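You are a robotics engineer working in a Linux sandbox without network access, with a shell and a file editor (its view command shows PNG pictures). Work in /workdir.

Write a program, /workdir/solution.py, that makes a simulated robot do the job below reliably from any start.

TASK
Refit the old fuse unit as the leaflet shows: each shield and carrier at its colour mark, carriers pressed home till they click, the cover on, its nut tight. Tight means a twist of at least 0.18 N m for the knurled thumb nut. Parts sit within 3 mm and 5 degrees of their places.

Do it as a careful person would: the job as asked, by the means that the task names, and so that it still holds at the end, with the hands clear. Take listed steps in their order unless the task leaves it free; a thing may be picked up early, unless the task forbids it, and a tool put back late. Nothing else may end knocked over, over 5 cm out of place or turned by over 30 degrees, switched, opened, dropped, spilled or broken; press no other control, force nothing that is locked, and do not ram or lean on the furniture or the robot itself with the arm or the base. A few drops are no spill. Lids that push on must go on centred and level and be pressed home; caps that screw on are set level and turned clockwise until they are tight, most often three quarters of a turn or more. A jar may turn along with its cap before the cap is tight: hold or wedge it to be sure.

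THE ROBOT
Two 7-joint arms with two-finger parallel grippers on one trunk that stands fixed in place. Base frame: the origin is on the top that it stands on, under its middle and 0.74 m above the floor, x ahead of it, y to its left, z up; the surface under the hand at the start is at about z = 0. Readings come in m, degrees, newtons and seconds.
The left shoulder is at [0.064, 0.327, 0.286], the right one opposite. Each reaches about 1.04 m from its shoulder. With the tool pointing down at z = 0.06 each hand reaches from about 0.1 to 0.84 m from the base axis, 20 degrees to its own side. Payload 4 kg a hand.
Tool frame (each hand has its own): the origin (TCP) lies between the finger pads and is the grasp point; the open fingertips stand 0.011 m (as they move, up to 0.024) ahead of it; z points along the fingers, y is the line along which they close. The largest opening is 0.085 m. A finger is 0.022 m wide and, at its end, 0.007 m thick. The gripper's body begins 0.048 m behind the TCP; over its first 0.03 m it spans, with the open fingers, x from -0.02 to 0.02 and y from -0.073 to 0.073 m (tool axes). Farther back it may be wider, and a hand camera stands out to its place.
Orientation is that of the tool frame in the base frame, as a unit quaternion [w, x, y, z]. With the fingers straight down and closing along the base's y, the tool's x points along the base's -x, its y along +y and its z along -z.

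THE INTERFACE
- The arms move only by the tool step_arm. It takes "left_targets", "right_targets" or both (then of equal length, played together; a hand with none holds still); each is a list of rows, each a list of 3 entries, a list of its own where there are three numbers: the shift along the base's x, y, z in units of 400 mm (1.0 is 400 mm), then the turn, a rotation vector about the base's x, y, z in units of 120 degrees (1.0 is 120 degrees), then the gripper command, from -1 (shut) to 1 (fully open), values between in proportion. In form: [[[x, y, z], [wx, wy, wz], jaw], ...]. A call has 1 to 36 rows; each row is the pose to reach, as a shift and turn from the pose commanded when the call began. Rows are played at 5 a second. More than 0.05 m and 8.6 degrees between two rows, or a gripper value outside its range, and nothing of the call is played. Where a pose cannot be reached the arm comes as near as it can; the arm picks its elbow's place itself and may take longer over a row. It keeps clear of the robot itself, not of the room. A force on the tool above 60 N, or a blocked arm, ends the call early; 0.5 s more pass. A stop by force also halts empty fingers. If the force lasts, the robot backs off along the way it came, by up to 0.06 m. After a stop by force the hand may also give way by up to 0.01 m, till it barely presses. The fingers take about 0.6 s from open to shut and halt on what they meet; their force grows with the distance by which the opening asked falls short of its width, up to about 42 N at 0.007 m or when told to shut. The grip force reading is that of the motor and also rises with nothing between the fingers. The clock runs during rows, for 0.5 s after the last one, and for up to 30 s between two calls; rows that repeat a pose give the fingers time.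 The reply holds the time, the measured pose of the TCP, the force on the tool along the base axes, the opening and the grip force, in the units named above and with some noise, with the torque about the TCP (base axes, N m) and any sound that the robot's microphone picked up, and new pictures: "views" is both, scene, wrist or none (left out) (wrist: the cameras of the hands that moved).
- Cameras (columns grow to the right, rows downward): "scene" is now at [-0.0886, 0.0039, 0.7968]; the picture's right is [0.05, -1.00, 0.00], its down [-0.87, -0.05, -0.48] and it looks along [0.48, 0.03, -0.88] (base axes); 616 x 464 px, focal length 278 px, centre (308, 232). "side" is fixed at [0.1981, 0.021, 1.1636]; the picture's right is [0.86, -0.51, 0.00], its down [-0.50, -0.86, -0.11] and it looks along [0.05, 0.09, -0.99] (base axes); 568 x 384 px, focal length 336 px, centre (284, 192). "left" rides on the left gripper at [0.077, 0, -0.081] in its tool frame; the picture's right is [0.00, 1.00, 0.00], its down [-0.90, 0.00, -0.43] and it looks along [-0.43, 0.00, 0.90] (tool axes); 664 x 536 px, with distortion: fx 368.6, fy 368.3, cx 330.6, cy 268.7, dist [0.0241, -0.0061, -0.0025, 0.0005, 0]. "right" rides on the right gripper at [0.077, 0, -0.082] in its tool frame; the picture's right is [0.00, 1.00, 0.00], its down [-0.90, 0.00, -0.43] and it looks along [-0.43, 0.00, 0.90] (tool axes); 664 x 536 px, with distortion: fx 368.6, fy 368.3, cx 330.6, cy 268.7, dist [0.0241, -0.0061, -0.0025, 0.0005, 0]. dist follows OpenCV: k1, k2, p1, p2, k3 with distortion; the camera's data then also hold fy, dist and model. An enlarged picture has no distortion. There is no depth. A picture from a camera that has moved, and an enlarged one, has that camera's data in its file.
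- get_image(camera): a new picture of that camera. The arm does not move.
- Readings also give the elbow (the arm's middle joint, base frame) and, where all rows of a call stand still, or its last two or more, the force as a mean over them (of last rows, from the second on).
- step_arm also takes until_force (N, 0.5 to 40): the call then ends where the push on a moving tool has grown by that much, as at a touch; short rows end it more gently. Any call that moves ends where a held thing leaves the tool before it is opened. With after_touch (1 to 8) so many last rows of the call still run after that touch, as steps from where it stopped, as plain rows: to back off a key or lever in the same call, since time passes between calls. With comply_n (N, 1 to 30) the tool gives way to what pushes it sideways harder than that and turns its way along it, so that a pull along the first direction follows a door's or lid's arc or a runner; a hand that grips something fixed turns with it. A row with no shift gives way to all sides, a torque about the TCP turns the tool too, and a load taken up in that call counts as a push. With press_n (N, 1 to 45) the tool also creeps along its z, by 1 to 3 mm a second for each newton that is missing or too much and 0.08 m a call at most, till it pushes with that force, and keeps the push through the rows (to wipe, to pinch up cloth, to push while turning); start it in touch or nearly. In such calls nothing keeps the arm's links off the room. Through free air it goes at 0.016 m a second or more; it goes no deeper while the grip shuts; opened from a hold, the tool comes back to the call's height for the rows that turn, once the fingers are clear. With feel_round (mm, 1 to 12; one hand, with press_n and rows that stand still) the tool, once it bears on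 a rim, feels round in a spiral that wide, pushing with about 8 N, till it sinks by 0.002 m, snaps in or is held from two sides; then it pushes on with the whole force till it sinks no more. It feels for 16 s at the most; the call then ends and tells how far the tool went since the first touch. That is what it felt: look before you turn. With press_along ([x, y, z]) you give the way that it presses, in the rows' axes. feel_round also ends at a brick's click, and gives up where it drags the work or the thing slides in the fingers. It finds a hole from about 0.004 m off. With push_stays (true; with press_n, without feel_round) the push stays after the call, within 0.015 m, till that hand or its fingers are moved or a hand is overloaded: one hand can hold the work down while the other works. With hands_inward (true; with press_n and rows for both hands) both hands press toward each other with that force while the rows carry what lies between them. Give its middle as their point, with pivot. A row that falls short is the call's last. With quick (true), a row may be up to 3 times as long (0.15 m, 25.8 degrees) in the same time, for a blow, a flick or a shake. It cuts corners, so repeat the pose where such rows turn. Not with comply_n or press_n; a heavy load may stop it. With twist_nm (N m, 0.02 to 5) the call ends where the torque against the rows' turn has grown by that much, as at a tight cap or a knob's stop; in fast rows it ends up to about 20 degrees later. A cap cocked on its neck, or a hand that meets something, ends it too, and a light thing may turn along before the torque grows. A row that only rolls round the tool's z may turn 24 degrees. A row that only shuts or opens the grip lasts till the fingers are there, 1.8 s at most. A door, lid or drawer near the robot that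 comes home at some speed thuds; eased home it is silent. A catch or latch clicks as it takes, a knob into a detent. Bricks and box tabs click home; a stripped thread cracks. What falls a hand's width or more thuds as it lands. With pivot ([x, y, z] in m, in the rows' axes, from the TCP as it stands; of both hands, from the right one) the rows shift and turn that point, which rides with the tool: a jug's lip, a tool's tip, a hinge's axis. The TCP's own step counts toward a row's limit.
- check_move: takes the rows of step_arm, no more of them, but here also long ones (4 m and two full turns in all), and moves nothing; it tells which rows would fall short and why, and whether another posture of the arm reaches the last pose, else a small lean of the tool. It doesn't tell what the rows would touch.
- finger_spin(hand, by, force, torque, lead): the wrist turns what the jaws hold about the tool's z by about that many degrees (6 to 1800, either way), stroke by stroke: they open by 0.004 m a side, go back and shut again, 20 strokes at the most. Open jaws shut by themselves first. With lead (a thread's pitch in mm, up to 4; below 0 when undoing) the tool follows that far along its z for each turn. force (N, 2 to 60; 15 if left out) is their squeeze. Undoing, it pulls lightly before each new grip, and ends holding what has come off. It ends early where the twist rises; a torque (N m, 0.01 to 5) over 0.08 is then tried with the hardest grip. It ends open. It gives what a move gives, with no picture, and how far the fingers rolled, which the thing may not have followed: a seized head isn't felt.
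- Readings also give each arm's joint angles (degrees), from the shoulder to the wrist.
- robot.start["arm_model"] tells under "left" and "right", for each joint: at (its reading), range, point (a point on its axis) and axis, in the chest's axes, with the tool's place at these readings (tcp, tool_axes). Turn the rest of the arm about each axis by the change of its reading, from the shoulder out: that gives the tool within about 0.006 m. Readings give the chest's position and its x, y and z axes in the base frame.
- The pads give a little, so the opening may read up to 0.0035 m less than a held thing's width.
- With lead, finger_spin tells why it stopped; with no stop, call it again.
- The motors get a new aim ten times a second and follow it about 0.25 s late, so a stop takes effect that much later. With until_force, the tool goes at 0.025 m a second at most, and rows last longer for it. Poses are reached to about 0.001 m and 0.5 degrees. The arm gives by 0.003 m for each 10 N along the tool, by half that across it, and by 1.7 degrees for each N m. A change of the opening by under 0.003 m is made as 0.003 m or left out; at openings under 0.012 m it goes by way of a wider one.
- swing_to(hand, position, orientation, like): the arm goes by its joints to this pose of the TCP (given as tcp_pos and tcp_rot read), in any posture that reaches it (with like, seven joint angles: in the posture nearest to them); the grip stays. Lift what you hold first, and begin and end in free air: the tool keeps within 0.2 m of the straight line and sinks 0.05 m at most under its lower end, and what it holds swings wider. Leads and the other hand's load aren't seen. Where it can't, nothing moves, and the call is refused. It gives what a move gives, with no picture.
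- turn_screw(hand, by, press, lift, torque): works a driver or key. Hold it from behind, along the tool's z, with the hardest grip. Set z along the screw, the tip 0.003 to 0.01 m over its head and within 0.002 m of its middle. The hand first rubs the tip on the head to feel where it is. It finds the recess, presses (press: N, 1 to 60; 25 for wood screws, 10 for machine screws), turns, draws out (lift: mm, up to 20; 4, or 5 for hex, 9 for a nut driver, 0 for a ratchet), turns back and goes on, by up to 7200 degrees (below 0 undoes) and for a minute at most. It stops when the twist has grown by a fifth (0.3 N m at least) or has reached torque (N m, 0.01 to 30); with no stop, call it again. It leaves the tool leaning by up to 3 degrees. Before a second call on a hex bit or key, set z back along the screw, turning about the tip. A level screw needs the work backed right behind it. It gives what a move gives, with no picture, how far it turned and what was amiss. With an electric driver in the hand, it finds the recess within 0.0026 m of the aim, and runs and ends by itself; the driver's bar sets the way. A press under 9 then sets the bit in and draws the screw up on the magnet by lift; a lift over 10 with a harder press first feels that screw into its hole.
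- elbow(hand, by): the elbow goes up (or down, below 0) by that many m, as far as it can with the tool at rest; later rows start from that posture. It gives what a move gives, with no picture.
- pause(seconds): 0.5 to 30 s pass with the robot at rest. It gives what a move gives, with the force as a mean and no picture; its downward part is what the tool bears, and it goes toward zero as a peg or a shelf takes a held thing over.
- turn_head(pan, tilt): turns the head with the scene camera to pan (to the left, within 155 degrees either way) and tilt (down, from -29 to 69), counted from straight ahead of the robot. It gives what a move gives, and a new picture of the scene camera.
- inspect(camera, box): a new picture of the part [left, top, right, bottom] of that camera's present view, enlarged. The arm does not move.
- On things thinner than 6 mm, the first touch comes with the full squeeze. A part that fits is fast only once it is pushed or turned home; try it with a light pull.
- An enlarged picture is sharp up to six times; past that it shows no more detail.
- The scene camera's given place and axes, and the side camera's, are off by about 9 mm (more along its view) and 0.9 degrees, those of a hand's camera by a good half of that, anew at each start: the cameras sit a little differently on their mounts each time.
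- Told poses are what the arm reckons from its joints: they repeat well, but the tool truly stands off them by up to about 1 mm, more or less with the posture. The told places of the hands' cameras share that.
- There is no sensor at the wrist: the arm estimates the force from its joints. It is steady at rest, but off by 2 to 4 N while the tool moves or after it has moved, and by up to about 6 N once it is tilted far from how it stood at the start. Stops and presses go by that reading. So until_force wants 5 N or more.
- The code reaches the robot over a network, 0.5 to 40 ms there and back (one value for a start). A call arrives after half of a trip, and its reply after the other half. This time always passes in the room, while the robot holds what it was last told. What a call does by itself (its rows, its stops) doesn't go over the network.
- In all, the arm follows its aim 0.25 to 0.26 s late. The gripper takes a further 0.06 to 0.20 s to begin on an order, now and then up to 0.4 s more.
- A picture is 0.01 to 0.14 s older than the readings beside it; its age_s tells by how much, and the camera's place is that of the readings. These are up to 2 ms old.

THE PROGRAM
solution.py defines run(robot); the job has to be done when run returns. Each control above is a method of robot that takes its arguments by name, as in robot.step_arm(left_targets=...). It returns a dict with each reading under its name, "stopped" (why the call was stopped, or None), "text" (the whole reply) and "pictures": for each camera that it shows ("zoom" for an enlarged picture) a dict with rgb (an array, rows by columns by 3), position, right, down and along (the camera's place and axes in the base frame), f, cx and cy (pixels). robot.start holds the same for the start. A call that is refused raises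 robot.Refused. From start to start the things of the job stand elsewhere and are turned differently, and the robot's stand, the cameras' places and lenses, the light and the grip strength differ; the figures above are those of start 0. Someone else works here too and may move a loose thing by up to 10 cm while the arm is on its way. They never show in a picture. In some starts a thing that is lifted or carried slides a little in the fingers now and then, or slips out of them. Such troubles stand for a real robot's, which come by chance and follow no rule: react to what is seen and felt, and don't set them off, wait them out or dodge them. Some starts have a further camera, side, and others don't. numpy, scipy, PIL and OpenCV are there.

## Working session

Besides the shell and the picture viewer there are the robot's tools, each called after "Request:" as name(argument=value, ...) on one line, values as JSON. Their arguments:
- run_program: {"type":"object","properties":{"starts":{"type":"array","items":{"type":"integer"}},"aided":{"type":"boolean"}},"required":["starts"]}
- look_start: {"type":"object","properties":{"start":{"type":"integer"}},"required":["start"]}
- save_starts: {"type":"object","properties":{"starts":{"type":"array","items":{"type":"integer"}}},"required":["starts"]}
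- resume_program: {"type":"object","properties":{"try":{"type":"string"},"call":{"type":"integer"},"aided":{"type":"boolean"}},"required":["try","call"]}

Start 0 reads:
time_s: 0.0
left_tcp_pos: [0.439, 0.3206, 0.3825]
left_tcp_rot: [0.001, -0.001, 1.0, 0.0]
left_ft_force: [0.0, 0.0, 0.0]
left_torque: [0.0, 0.0, 0.0]
left_gripper_width: 0.0853
left_grip_force: 0.0
left_joint angles: [126.8, -40.9, 73.8, 84.5, 40.6, 104.7, 134.4]
left_elbow: [0.23, 0.541, 0.6081]
right_tcp_pos: [0.4445, -0.1188, 0.3048]
right_tcp_rot: [0.0, 0.0, 1.0, 0.0]
right_ft_force: [0.0, 0.0, 0.0]
right_torque: [0.0, 0.0, 0.0]
right_gripper_width: 0.0853
right_grip_force: 0.0
right_joint angles: [4.0, 22.3, -36.3, 83.8, 13.3, 78.3, 139.0]
right_elbow: [0.216, -0.3261, 0.6769]
chest position: [0.0002, 0.0, 0.2859]
chest axes: [[1.0, 0.0, 0.0], [0.0, 1.0, 0.0], [0.0, 0.0, 1.0]]
head pan, tilt: [3.1, 61.2]
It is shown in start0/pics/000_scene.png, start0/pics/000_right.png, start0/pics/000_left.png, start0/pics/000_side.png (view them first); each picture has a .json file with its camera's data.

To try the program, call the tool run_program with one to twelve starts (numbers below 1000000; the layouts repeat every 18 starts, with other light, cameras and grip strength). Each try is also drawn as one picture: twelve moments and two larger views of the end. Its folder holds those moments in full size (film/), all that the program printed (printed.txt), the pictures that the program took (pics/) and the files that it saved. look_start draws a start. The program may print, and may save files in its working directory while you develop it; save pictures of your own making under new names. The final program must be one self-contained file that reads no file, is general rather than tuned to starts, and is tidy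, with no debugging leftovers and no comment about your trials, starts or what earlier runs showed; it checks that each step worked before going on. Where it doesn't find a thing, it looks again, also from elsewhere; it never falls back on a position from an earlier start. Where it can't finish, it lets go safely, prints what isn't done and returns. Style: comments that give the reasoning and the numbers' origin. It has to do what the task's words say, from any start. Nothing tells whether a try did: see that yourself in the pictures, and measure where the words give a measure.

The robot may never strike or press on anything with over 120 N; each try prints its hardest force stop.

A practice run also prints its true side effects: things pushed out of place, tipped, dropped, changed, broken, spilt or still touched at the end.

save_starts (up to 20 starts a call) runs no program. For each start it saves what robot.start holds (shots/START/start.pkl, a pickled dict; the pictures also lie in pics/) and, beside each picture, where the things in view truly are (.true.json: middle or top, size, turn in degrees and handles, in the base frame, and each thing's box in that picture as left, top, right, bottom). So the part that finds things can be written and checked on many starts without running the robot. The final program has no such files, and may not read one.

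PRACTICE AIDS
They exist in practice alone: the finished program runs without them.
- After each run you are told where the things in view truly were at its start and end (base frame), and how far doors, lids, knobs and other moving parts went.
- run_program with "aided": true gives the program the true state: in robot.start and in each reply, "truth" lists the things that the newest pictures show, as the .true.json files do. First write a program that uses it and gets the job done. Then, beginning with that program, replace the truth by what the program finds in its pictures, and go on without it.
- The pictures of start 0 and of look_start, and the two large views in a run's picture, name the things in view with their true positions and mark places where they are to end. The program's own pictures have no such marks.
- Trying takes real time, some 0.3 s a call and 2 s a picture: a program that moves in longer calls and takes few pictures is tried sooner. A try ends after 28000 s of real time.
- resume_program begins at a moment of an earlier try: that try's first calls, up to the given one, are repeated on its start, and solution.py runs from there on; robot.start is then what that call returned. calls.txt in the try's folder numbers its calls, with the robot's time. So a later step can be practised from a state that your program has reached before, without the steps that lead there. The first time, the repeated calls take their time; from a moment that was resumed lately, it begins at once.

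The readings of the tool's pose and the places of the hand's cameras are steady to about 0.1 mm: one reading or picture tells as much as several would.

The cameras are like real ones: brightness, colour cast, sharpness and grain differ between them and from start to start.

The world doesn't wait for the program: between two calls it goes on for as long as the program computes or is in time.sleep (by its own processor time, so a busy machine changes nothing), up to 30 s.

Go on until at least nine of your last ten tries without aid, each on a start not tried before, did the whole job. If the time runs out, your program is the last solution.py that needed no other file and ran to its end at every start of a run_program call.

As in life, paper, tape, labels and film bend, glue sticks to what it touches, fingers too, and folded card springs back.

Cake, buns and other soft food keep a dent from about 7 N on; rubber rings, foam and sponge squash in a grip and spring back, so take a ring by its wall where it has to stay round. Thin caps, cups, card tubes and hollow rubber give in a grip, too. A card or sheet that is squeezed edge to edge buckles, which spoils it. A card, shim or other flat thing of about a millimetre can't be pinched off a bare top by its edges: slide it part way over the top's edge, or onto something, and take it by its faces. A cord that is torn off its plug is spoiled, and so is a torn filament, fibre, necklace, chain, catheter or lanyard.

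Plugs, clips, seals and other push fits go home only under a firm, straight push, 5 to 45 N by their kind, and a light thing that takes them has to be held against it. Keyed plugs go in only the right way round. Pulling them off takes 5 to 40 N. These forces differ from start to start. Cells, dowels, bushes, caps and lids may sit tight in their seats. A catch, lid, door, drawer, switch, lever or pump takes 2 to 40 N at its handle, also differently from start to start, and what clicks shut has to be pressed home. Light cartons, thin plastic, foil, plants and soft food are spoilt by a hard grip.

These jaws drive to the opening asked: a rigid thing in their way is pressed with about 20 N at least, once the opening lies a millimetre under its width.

```bash
cd /workdir; ls -laR . | head -50; for f in start0/pics/*.json; do echo $f; cat $f; echo; done; nproc; python3 -V
```

```text
.:
total 16
drwxr-xr-x  4 agent agent 4096 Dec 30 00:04 .
drwxr-xr-x 22 root  root  4096 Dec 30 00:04 ..
drwxr-xr-x  2 agent agent 4096 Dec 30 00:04 pics
drwxr-xr-x  3 agent agent 4096 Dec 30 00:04 start0

./pics:
total 8
drwxr-xr-x 2 agent agent 4096 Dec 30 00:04 .
drwxr-xr-x 4 agent agent 4096 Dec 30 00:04 ..

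./start0:
total 12
drwxr-xr-x 3 agent agent 4096 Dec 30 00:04 .
drwxr-xr-x 4 agent agent 4096 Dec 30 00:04 ..
drwxr-xr-x 2 agent agent 4096 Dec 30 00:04 pics

./start0/pics:
total 1736
drwxr-xr-x 2 agent agent   4096 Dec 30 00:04 .
drwxr-xr-x 3 agent agent   4096 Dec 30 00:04 ..
-rw-r--r-- 1 agent agent    276 Jan  1  1970 000_left.json
-rw-r--r-- 1 agent agent 483305 Jan  1  1970 000_left.png
-rw-r--r-- 1 agent agent    276 Jan  1  1970 000_right.json
-rw-r--r-- 1 agent agent 477186 Jan  1  1970 000_right.png
-rw-r--r-- 1 agent agent    199 Jan  1  1970 000_scene.json
-rw-r--r-- 1 agent agent 450992 Jan  1  1970 000_scene.png
-rw-r--r-- 1 agent agent    197 Jan  1  1970 000_side.json
-rw-r--r-- 1 agent agent 332280 Jan  1  1970 000_side.png
start0/pics/000_left.json
{"position": [0.3622, 0.3207, 0.4637], "right": [-0.0018, 1.0, -0.0013], "down": [0.9024, 0.0021, 0.4308], "along": [0.4308, -0.0004, -0.9024], "f": 368.6, "cx": 330.6, "cy": 268.7, "fy": 368.3, "dist": [0.0241, -0.0061, -0.0025, 0.0005, 0], "model": "radial", "age_s": 0.138}
start0/pics/000_right.json
{"position": [0.3677, -0.1184, 0.3863], "right": [-0.0003, 1.0, -0.0012], "down": [0.9031, 0.0007, 0.4295], "along": [0.4295, -0.001, -0.9031], "f": 368.6, "cx": 330.6, "cy": 268.7, "fy": 368.3, "dist": [0.0241, -0.0061, -0.0025, 0.0005, 0], "model": "radial", "age_s": 0.118}
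start0/pics/000_scene.json
{"position": [-0.0886, 0.0039, 0.7968], "right": [0.0547, -0.9985, 0.0], "down": [-0.8746, -0.0479, -0.4825], "along": [0.4818, 0.0264, -0.8759], "f": 277.5, "cx": 308.0, "cy": 232.0, "age_s": 0.128}
start0/pics/000_side.json
{"position": [0.1981, 0.021, 1.1636], "right": [0.8631, -0.5051, 0.0], "down": [-0.5021, -0.8581, -0.1072], "along": [0.0541, 0.0925, -0.9942], "f": 336.3, "cx": 284.0, "cy": 192.0, "age_s": 0.118}
2
Python 3.13.15
```

View /workdir/start0/pics/000_scene.png

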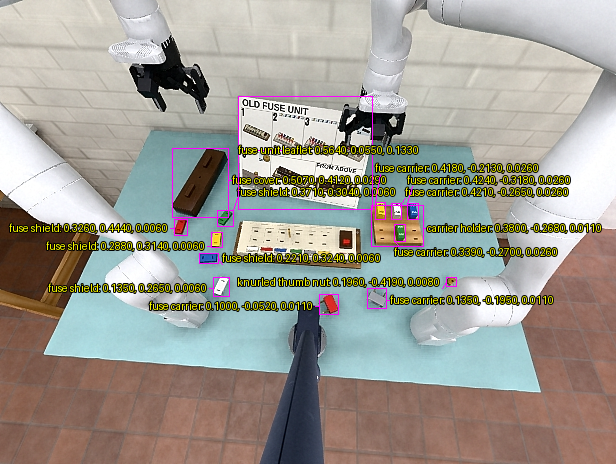

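View /workdir/start0/pics/000_right.png

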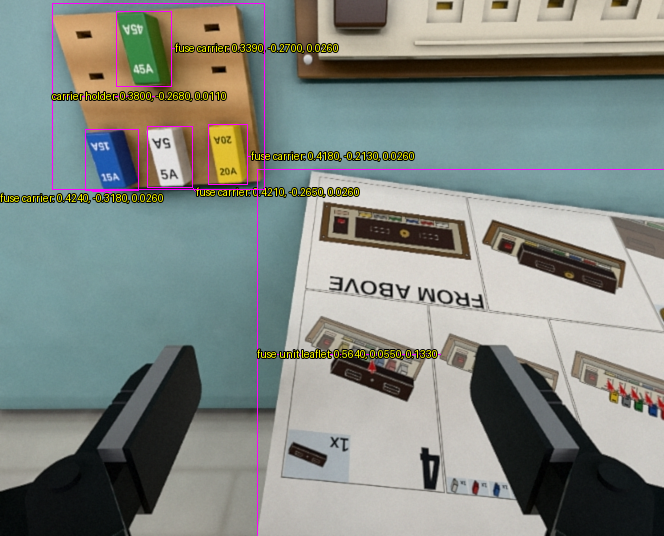

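View /workdir/start0/pics/000_left.png

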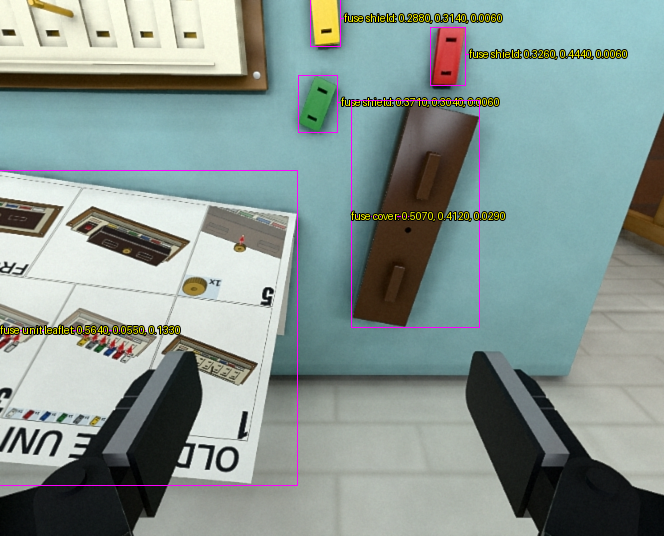

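View /workdir/start0/pics/000_side.png

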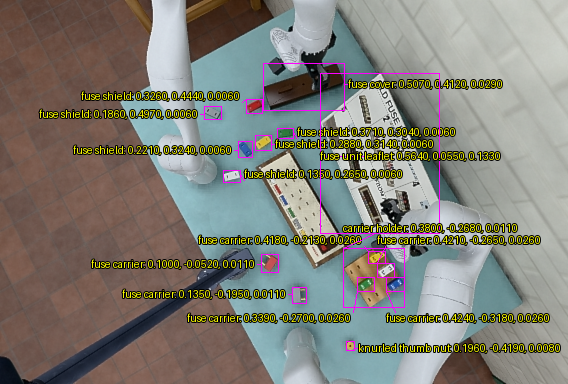

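Request:
save_starts(starts=[0,1,2,3,4,5,6,7,8,9,10,11,12,13,14,15,16,17])

```text
shots/0: start.pkl, pics/000_scene.true.json, pics/000_right.true.json, pics/000_left.true.json, pics/000_side.true.json
shots/1: start.pkl, pics/000_scene.true.json, pics/000_right.true.json, pics/000_left.true.json, pics/000_side.true.json
shots/2: start.pkl, pics/000_scene.true.json, pics/000_right.true.json, pics/000_left.true.json, pics/000_side.true.json
shots/3: start.pkl, pics/000_scene.true.json, pics/000_right.true.json, pics/000_left.true.json, pics/000_side.true.json
shots/4: start.pkl, pics/000_scene.true.json, pics/000_right.true.json, pics/000_left.true.json, pics/000_side.true.json
shots/5: start.pkl, pics/000_scene.true.json, pics/000_right.true.json, pics/000_left.true.json, pics/000_side.true.json
shots/6: start.pkl, pics/000_scene.true.json, pics/000_right.true.json, pics/000_left.true.json, pics/000_side.true.json
shots/7: start.pkl, pics/000_scene.true.json, pics/000_right.true.json, pics/000_left.true.json, pics/000_side.true.json
shots/8: start.pkl, pics/000_scene.true.json, pics/000_right.true.json, pics/000_left.true.json, pics/000_side.true.json
shots/9: start.pkl, pics/000_scene.true.json, pics/000_right.true.json, pics/000_left.true.json, pics/000_side.true.json
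shots/10: start.pkl, pics/000_scene.true.json, pics/000_right.true.json, pics/000_left.true.json, pics/000_side.true.json
shots/11: start.pkl, pics/000_scene.true.json, pics/000_right.true.json, pics/000_left.true.json, pics/000_side.true.json
shots/12: start.pkl, pics/000_scene.true.json, pics/000_right.true.json, pics/000_left.true.json, pics/000_side.true.json
shots/13: start.pkl, pics/000_scene.true.json, pics/000_right.true.json, pics/000_left.true.json, pics/000_side.true.json
shots/14: start.pkl, pics/000_scene.true.json, pics/000_right.true.json, pics/000_left.true.json, pics/000_side.true.json
shots/15: start.pkl, pics/000_scene.true.json, pics/000_right.true.json, pics/000_left.true.json, pics/000_side.true.json
shots/16: start.pkl, pics/000_scene.true.json, pics/000_right.true.json, pics/000_left.true.json, pics/000_side.true.json
shots/17: start.pkl, pics/000_scene.true.json, pics/000_right.true.json, pics/000_left.true.json, pics/000_side.true.json
```

```bash
cd /workdir; ls -R shots/0; cat shots/0/pics/000_scene.true.json; echo; cat shots/0/pics/000_side.true.json; python3 -c "
import pickle
d=pickle.load(open('shots/0/start.pkl','rb'))
for k,v in d.items():
    if k=='pictures':
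        for c,p in v.items(): print(c,{a:(b.shape if hasattr(b,'shape') and b.ndim==3 else b) for a,b in p.items()})
    else: print(k,v)
"
```

```text
shots/0:
pics
start.pkl

shots/0/pics:
000_left.json
000_left.png
000_left.true.json
000_right.json
000_right.png
000_right.true.json
000_scene.json
000_scene.png
000_scene.true.json
000_side.json
000_side.png
000_side.true.json
{"time_s": 0.0, "things": [{"name": "fuse shield", "centre": [0.135, 0.265, 0.006], "size": [0.026, 0.052, 0.012], "yaw": -104.0, "tilt": 0, "foot_top_z": [0.0, 0.012], "box": [213, 277, 229, 296]}, {"name": "fuse shield", "centre": [0.326, 0.444, 0.006], "size": [0.026, 0.052, 0.012], "yaw": -92.0, "tilt": 0, "foot_top_z": [0.0, 0.012], "box": [174, 219, 187, 235]}, {"name": "fuse shield", "centre": [0.221, 0.324, 0.006], "size": [0.026, 0.052, 0.012], "yaw": -173.0, "tilt": 0, "foot_top_z": [0.0, 0.012], "box": [199, 253, 218, 263]}, {"name": "fuse shield", "centre": [0.371, 0.304, 0.006], "size": [0.026, 0.052, 0.012], "yaw": -113.0, "tilt": 0, "foot_top_z": [0.0, 0.012], "box": [217, 210, 233, 226]}, {"name": "fuse shield", "centre": [0.186, 0.497, 0.006], "size": [0.026, 0.052, 0.012], "yaw": -147.0, "tilt": 0, "foot_top_z": [0.0, 0.012]}, {"name": "fuse shield", "centre": [0.288, 0.314, 0.006], "size": [0.026, 0.052, 0.012], "yaw": -85.0, "tilt": 0, "foot_top_z": [0.0, 0.012], "box": [211, 232, 222, 247]}, {"name": "fuse cover", "centre": [0.507, 0.412, 0.029], "size": [0.27, 0.074, 0.058], "yaw": -12.0, "tilt": 0, "foot_top_z": [0.0, 0.058], "box": [172, 148, 228, 217]}, {"name": "fuse carrier", "centre": [0.421, -0.265, 0.026], "size": [0.022, 0.048, 0.044], "yaw": -87.0, "tilt": 0, "foot_top_z": [0.004, 0.048], "box": [391, 203, 401, 219]}, {"name": "fuse carrier", "centre": [0.1, -0.052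, 0.011], "size": [0.022, 0.048, 0.044], "yaw": 116.0, "tilt": 90, "foot_top_z": [0.0, 0.022], "box": [319, 294, 338, 314]}, {"name": "fuse carrier", "centre": [0.424, -0.318, 0.026], "size": [0.022, 0.048, 0.044], "yaw": -87.0, "tilt": 0, "foot_top_z": [0.004, 0.048], "box": [407, 203, 418, 219]}, {"name": "fuse carrier", "centre": [0.339, -0.27, 0.026], "size": [0.022, 0.048, 0.044], "yaw": -87.0, "tilt": 0, "foot_top_z": [0.004, 0.048], "box": [394, 224, 405, 241]}, {"name": "fuse carrier", "centre": [0.135, -0.195, 0.011], "size": [0.022, 0.048, 0.044], "yaw": -26.0, "tilt": 90, "foot_top_z": [0.0, 0.022], "box": [367, 288, 386, 308]}, {"name": "fuse carrier", "centre": [0.418, -0.213, 0.026], "size": [0.022, 0.048, 0.044], "yaw": -87.0, "tilt": 0, "foot_top_z": [0.004, 0.048], "box": [375, 202, 385, 219]}, {"name": "knurled thumb nut", "centre": [0.196, -0.419, 0.008], "size": [0.026, 0.026, 0.015], "yaw": -61.0, "tilt": 0, "foot_top_z": [0.0, 0.015], "box": [446, 277, 456, 286]}, {"name": "fuse unit leaflet", "centre": [0.564, 0.055, 0.133], "size": [0.42, 0.193, 0.265], "yaw": -98.0, "tilt": 0, "foot_top_z": [0.0, 0.265], "box": [238, 96, 372, 209]}, {"name": "carrier holder", "centre": [0.38, -0.268, 0.011], "size": [0.15, 0.14, 0.022], "yaw": -87.0, "tilt": 0, "foot_top_z": [0.0, 0.022], "box": [371, 205, 423, 246]}]}
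{"time_s": 0.0, "things": [{"name": "fuse shield", "centre": [0.135, 0.265, 0.006], "size": [0.026, 0.052, 0.012], "yaw": -104.0, "tilt": 0, "foot_top_z": [0.0, 0.012], "box": [223, 170, 240, 182]}, {"name": "fuse shield", "centre": [0.326, 0.444, 0.006], "size": [0.026, 0.052, 0.012], "yaw": -92.0, "tilt": 0, "foot_top_z": [0.0, 0.012], "box": [246, 99, 262, 113]}, {"name": "fuse shield", "centre": [0.221, 0.324, 0.006], "size": [0.026, 0.052, 0.012], "yaw": -173.0, "tilt": 0, "foot_top_z": [0.0, 0.012], "box": [238, 141, 252, 157]}, {"name": "fuse shield", "centre": [0.371, 0.304, 0.006], "size": [0.026, 0.052, 0.012], "yaw": -113.0, "tilt": 0, "foot_top_z": [0.0, 0.012], "box": [277, 128, 293, 138]}, {"name": "fuse shield", "centre": [0.186, 0.497, 0.006], "size": [0.026, 0.052, 0.012], "yaw": -147.0, "tilt": 0, "foot_top_z": [0.0, 0.012], "box": [204, 106, 221, 119]}, {"name": "fuse shield", "centre": [0.288, 0.314, 0.006], "size": [0.026, 0.052, 0.012], "yaw": -85.0, "tilt": 0, "foot_top_z": [0.0, 0.012], "box": [255, 135, 271, 150]}, {"name": "fuse cover", "centre": [0.507, 0.412, 0.029], "size": [0.27, 0.074, 0.058], "yaw": -12.0, "tilt": 0, "foot_top_z": [0.0, 0.058], "box": [263, 63, 344, 110]}, {"name": "fuse carrier", "centre": [0.421, -0.265, 0.026], "size": [0.022, 0.048, 0.044], "yaw": -87.0, "tilt": 0, "foot_top_z": [0.004, 0.048], "box": [377, 263, 394, 277]}, {"name": "fuse carrier", "centre": [0.1, -0.052, 0.011], "size": [0.022, 0.048, 0.044], "yaw": 116.0, "tilt": 90, "foot_top_z": [0.0, 0.022], "box": [261, 254, 278, 272]}, {"name": "fuse carrier", "centre": [0.424, -0.318, 0.026], "size": [0.022, 0.048, 0.044], "yaw": -87.0, "tilt": 0, "foot_top_z": [0.004, 0.048], "box": [386, 277, 404, 291]}, {"name": "fuse carrier", "centre": [0.339, -0.27, 0.026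], "size": [0.022, 0.048, 0.044], "yaw": -87.0, "tilt": 0, "foot_top_z": [0.004, 0.048], "box": [357, 277, 374, 291]}, {"name": "fuse carrier", "centre": [0.135, -0.195, 0.011], "size": [0.022, 0.048, 0.044], "yaw": -26.0, "tilt": 90, "foot_top_z": [0.0, 0.022], "box": [292, 287, 306, 303]}, {"name": "fuse carrier", "centre": [0.418, -0.213, 0.026], "size": [0.022, 0.048, 0.044], "yaw": -87.0, "tilt": 0, "foot_top_z": [0.004, 0.048], "box": [368, 251, 385, 263]}, {"name": "knurled thumb nut", "centre": [0.196, -0.419, 0.008], "size": [0.026, 0.026, 0.015], "yaw": -61.0, "tilt": 0, "foot_top_z": [0.0, 0.015], "box": [346, 341, 354, 350]}, {"name": "fuse unit leaflet", "centre": [0.564, 0.055, 0.133], "size": [0.42, 0.193, 0.265], "yaw": -98.0, "tilt": 0, "foot_top_z": [0.0, 0.265], "box": [320, 73, 439, 233]}, {"name": "carrier holder", "centre": [0.38, -0.268, 0.011], "size": [0.15, 0.14, 0.022], "yaw": -87.0, "tilt": 0, "foot_top_z": [0.0, 0.022], "box": [343, 248, 404, 307]}]}stopped None
text time_s: 0.0
left_tcp_pos: [0.439, 0.3206, 0.3825]
left_tcp_rot: [0.001, -0.001, 1.0, 0.0]
left_ft_force: [0.0, 0.0, 0.0]
left_torque: [0.0, 0.0, 0.0]
left_gripper_width: 0.0853
left_grip_force: 0.0
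left_joint angles: [126.8, -40.9, 73.8, 84.5, 40.6, 104.7, 134.4]
left_elbow: [0.23, 0.541, 0.6081]
right_tcp_pos: [0.4445, -0.1188, 0.3048]
right_tcp_rot: [0.0, 0.0, 1.0, 0.0]
right_ft_force: [0.0, 0.0, 0.0]
right_torque: [0.0, 0.0, 0.0]
right_gripper_width: 0.0853
right_grip_force: 0.0
right_joint angles: [4.0, 22.3, -36.3, 83.8, 13.3, 78.3, 139.0]
right_elbow: [0.216, -0.3261, 0.6769]
chest position: [0.0002, 0.0, 0.2859]
chest axes: [[1.0, 0.0, 0.0], [0.0, 1.0, 0.0], [0.0, 0.0, 1.0]]
head pan, tilt: [3.1, 61.2]
time_s 0.0
left_tcp_pos [0.439, 0.3206, 0.3825]
left_tcp_rot [0.001, -0.001, 1.0, 0.0]
left_ft_force [0.0, 0.0, 0.0]
left_torque [0.0, 0.0, 0.0]
left_gripper_width 0.0853
left_grip_force 0.0
left_joint angles [126.8, -40.9, 73.8, 84.5, 40.6, 104.7, 134.4]
left_elbow [0.23, 0.541, 0.6081]
right_tcp_pos [0.4445, -0.1188, 0.3048]
right_tcp_rot [0.0, 0.0, 1.0, 0.0]
right_ft_force [0.0, 0.0, 0.0]
right_torque [0.0, 0.0, 0.0]
right_gripper_width 0.0853
right_grip_force 0.0
right_joint angles [4.0, 22.3, -36.3, 83.8, 13.3, 78.3, 139.0]
right_elbow [0.216, -0.3261, 0.6769]
chest position [0.0002, 0.0, 0.2859]
chest axes [[1.0, 0.0, 0.0], [0.0, 1.0, 0.0], [0.0, 0.0, 1.0]]
head pan, tilt [3.1, 61.2]
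scene {'position': array([-0.0886,  0.0039,  0.7968]), 'right': array([ 0.0547, -0.9985,  0.    ]), 'down': array([-0.8746, -0.0479, -0.4825]), 'along': array([ 0.4818,  0.0264, -0.8759]), 'f': 277.5, 'cx': 308.0, 'cy': 232.0, 'age_s': 0.128, 'rgb': (464, 616, 3)}
right {'position': array([ 0.3677, -0.1184,  0.3863]), 'right': array([-3.0e-04,  1.0e+00, -1.2e-03]), 'down': array([9.031e-01, 7.000e-04, 4.295e-01]), 'along': array([ 0.4295, -0.001 , -0.9031]), 'f': 368.6, 'cx': 330.6, 'cy': 268.7, 'fy': 368.3, 'dist': array([ 0.0241, -0.0061, -0.0025,  0.0005,  0.    ]), 'model': 'radial', 'age_s': 0.118, 'rgb': (536, 664, 3)}
left {'position': array([0.3622, 0.3207, 0.4637]), 'right': array([-0.0018,  1.    , -0.0013]), 'down': array([0.9024, 0.0021, 0.4308]), 'along': array([ 4.308e-01, -4.000e-04, -9.024e-01]), 'f': 368.6, 'cx': 330.6, 'cy': 268.7, 'fy': 368.3, 'dist': array([ 0.0241, -0.0061, -0.0025,  0.0005,  0.    ]), 'model': 'radial', 'age_s': 0.138, 'rgb': (536, 664, 3)}
side {'position': array([0.1981, 0.021 , 1.1636]), 'right': array([ 0.8631, -0.5051,  0.    ]), 'down': array([-0.5021, -0.8581, -0.1072]), 'along': array([ 0.0541,  0.0925, -0.9942]), 'f': 336.3, 'cx': 284.0, 'cy': 192.0, 'age_s': 0.118, 'rgb': (384, 568, 3)}
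arm_model {'left': {'at': [126.82, -40.91, 73.75, 84.46, 40.61, 104.72, 134.36], 'range': [[-175.0, 175.0], [-126.0, 126.0], [-175.0, 175.0], [2.0, 145.0], [-175.0, 175.0], [-117.0, 117.0], [-175.0, 175.0]], 'point': [[0.06, 0.33, -0.1283], [0.0643, 0.3268, 0.0], [0.152, 0.4332, 0.159], [0.2303, 0.5409, 0.322], [0.3672, 0.3943, 0.3793], [0.4387, 0.321, 0.4063], [0.4389, 0.3208, 0.2389]], 'axis': [[0.0, 0.0, -1.0], [0.8005, -0.5993, 0.0], [0.3925, 0.5242, 0.7558], [0.6589, 0.4131, -0.6287], [0.6766, -0.6906, 0.2553], [0.7142, 0.7, 0.0009], [0.0015, -0.0004, -1.0]], 'slides': [False, False, False, False, False, False, False], 'tcp': [0.4391, 0.3208, 0.0968], 'tool_axes': [[-1.0, -0.0011, -0.0015], [-0.0011, 1.0, -0.0004], [0.0015, -0.0004, -1.0]]}, 'right': {'at': [4.04, 22.29, -36.34, 83.78, 13.29, 78.25, 138.95], 'range': [[-175.0, 175.0], [-126.0, 126.0], [-175.0, 175.0], [2.0, 145.0], [-175.0, 175.0], [-117.0, 117.0], [-175.0, 175.0]], 'point': [[0.06, -0.33, -0.1283], [0.0604, -0.3354, 0.0], [0.1404, -0.3361, 0.1947], [0.2162, -0.3256, 0.3908], [0.3663, -0.1868, 0.3498], [0.4444, -0.1186, 0.3282], [0.4443, -0.1185, 0.1608]], 'axis': [[0.0, 0.0, 1.0], [-0.0704, 0.9975, 0.0], [-0.3784, -0.0267, -0.9253], [-0.6036, 0.7649, 0.2248], [-0.7386, -0.6426, 0.2036], [-0.6564, 0.7544, -0.0003], [-0.0002, 0.0002, 1.0]], 'slides': [False, False, False, False, False, False, False], 'tcp': [0.4444, -0.1185, 0.0187], 'tool_axes': [[-1.0, 0.0003, -0.0002], [0.0003, 1.0, -0.0002], [0.0002, -0.0002, -1.0]]}}
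```

```bash
cd /workdir; mkdir -p v; cat > montage.py <<'E'
import sys,pickle,numpy as np,cv2
def load(s): return pickle.load(open(f'shots/{s}/start.pkl','rb'))
if __name__=='__main__':
  for g in range(3):
    ims=[]
    for s in range(g*6,g*6+6):
        d=load(s); im=d['pictures']['scene']['rgb'][:,:,::-1].copy()
        print(s,im.shape,list(d['pictures']),d['head pan, tilt'],d['left_tcp_pos'],d['right_tcp_pos'],d['chest position'],d['pictures']['scene']['f'],d['pictures']['scene']['position'],d['pictures']['left']['f'],d['pictures']['left']['rgb'].shape)
        im=cv2.resize(im,(616,464))
        cv2.putText(im,str(s),(10,30),0,1,(0,0,255),2)
        ims.append(im)
    cv2.imwrite(f'v/m{g}.png',np.vstack([np.hstack(ims[:3]),np.hstack(ims[3:])]))
E
python3 montage.py
```

```text
0 (464, 616, 3) ['scene', 'right', 'left', 'side'] [3.1, 61.2] [0.439, 0.3206, 0.3825] [0.4445, -0.1188, 0.3048] [0.0002, 0.0, 0.2859] 277.5 [-0.0886  0.0039  0.7968] 368.6 (536, 664, 3)
1 (464, 616, 3) ['scene', 'right', 'left', 'side'] [13.8, 62.9] [0.3985, 0.4842, 0.3151] [0.3747, -0.0319, 0.3155] [-0.0001, -0.0, 0.2859] 305.8 [-0.0929  0.0166  0.7947] 368.6 (536, 664, 3)
2 (464, 616, 3) ['scene', 'right', 'left', 'side'] [-16.8, 63.5] [0.4597, 0.006, 0.3868] [0.4724, -0.586, 0.2865] [0.0002, 0.0001, 0.286] 315.8 [-0.0947 -0.0196  0.794 ] 368.6 (536, 664, 3)
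3 (464, 616, 3) ['scene', 'right', 'left', 'side'] [5.1, 63.0] [0.3915, 0.2414, 0.2972] [0.4508, -0.0869, 0.3083] [-0.0002, 0.0001, 0.2855] 243.1 [-0.0914  0.0062  0.7946] 368.6 (536, 664, 3)
4 (464, 616, 3) ['scene', 'right', 'left', 'side'] [12.6, 60.9] [0.4156, 0.6152, 0.3206] [0.3765, 0.007, 0.2933] [0.0001, -0.0001, 0.2858] 247.3 [-0.0899  0.0156  0.7971] 368.6 (536, 664, 3)
5 (464, 616, 3) ['scene', 'right', 'left', 'side'] [-28.4, 64.1] [0.4546, -0.0746, 0.3716] [0.3721, -0.5047, 0.3642] [0.0002, -0.0002, 0.2859] 293.9 [-0.1007 -0.0321  0.7933] 368.6 (536, 664, 3)
6 (464, 616, 3) ['scene', 'right', 'left', 'side'] [-14.4, 68.7] [0.3664, 0.0826, 0.3384] [0.4647, -0.2818, 0.2795] [0.0001, 0.0001, 0.2857] 287.3 [-0.1014 -0.0151  0.7881] 368.6 (536, 664, 3)
7 (464, 616, 3) ['scene', 'right', 'left', 'side'] [-20.0, 65.0] [0.5436, -0.0102, 0.2975] [0.4046, -0.3632, 0.3173] [-0.0, 0.0002, 0.2858] 299.0 [-0.0978 -0.0226  0.7922] 368.6 (536, 664, 3)
8 (464, 616, 3) ['scene', 'right', 'left', 'side'] [17.7, 61.2] [0.3716, 0.5053, 0.3657] [0.3748, 0.0337, 0.353] [-0.0, -0.0001, 0.2859] 318.1 [-0.092   0.0217  0.7967] 368.6 (536, 664, 3)
9 (464, 616, 3) ['scene', 'right', 'left', 'side'] [35.6, 67.1] [0.3935, 0.5845, 0.3668] [0.3727, 0.0544, 0.2905] [0.0001, 0.0, 0.2857] 231.1 [-0.1087  0.0367  0.7898] 368.6 (536, 664, 3)
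10 (464, 616, 3) ['scene', 'right', 'left', 'side'] [-15.0, 64.1] [0.4592, 0.0261, 0.3864] [0.4593, -0.4293, 0.3809] [-0.0, 0.0, 0.2857] 245.9 [-0.0949 -0.0175  0.7933] 368.6 (536, 664, 3)
11 (464, 616, 3) ['scene', 'right', 'left', 'side'] [-21.5, 63.6] [0.4542, -0.0698, 0.3856] [0.1684, -0.662, 0.3105] [0.0001, -0.0001, 0.2857] 242.7 [-0.0966 -0.0249  0.7939] 368.6 (536, 664, 3)
12 (464, 616, 3) ['scene', 'right', 'left', 'side'] [-19.9, 64.7] [0.5436, 0.0173, 0.3206] [0.3466, -0.3019, 0.3788] [-0.0002, -0.0001, 0.2857] 266.0 [-0.0974 -0.0226  0.7925] 368.6 (536, 664, 3)
13 (464, 616, 3) ['scene', 'right', 'left', 'side'] [-8.7, 65.4] [0.4593, 0.0212, 0.3866] [0.3983, -0.3698, 0.3422] [-0.0002, -0.0, 0.2859] 248.1 [-0.0952 -0.0099  0.7917] 368.6 (536, 664, 3)
14 (464, 616, 3) ['scene', 'right', 'left', 'side'] [13.7, 64.4] [0.4279, 0.4582, 0.3129] [0.4533, 0.0834, 0.3369] [0.0, 0.0001, 0.2858] 320.3 [-0.095   0.0158  0.7929] 368.6 (536, 664, 3)
15 (464, 616, 3) ['scene', 'right', 'left', 'side'] [-22.4, 60.5] [0.4552, -0.0648, 0.3866] [0.3391, -0.5276, 0.3856] [0.0, 0.0002, 0.2859] 318.9 [-0.0931 -0.0275  0.7977] 368.6 (536, 664, 3)
16 (464, 616, 3) ['scene', 'right', 'left', 'side'] [-5.7, 67.1] [0.433, 0.1556, 0.3358] [0.3545, -0.1239, 0.3712] [-0.0, 0.0, 0.2858] 313.2 [-0.0972 -0.0062  0.7899] 368.6 (536, 664, 3)
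17 (464, 616, 3) ['scene', 'right', 'left', 'side'] [7.2, 59.5] [0.3863, 0.2497, 0.3371] [0.4309, -0.1603, 0.3649] [0.0, 0.0001, 0.2857] 255.1 [-0.0869  0.0093  0.7989] 368.6 (536, 664, 3)
```

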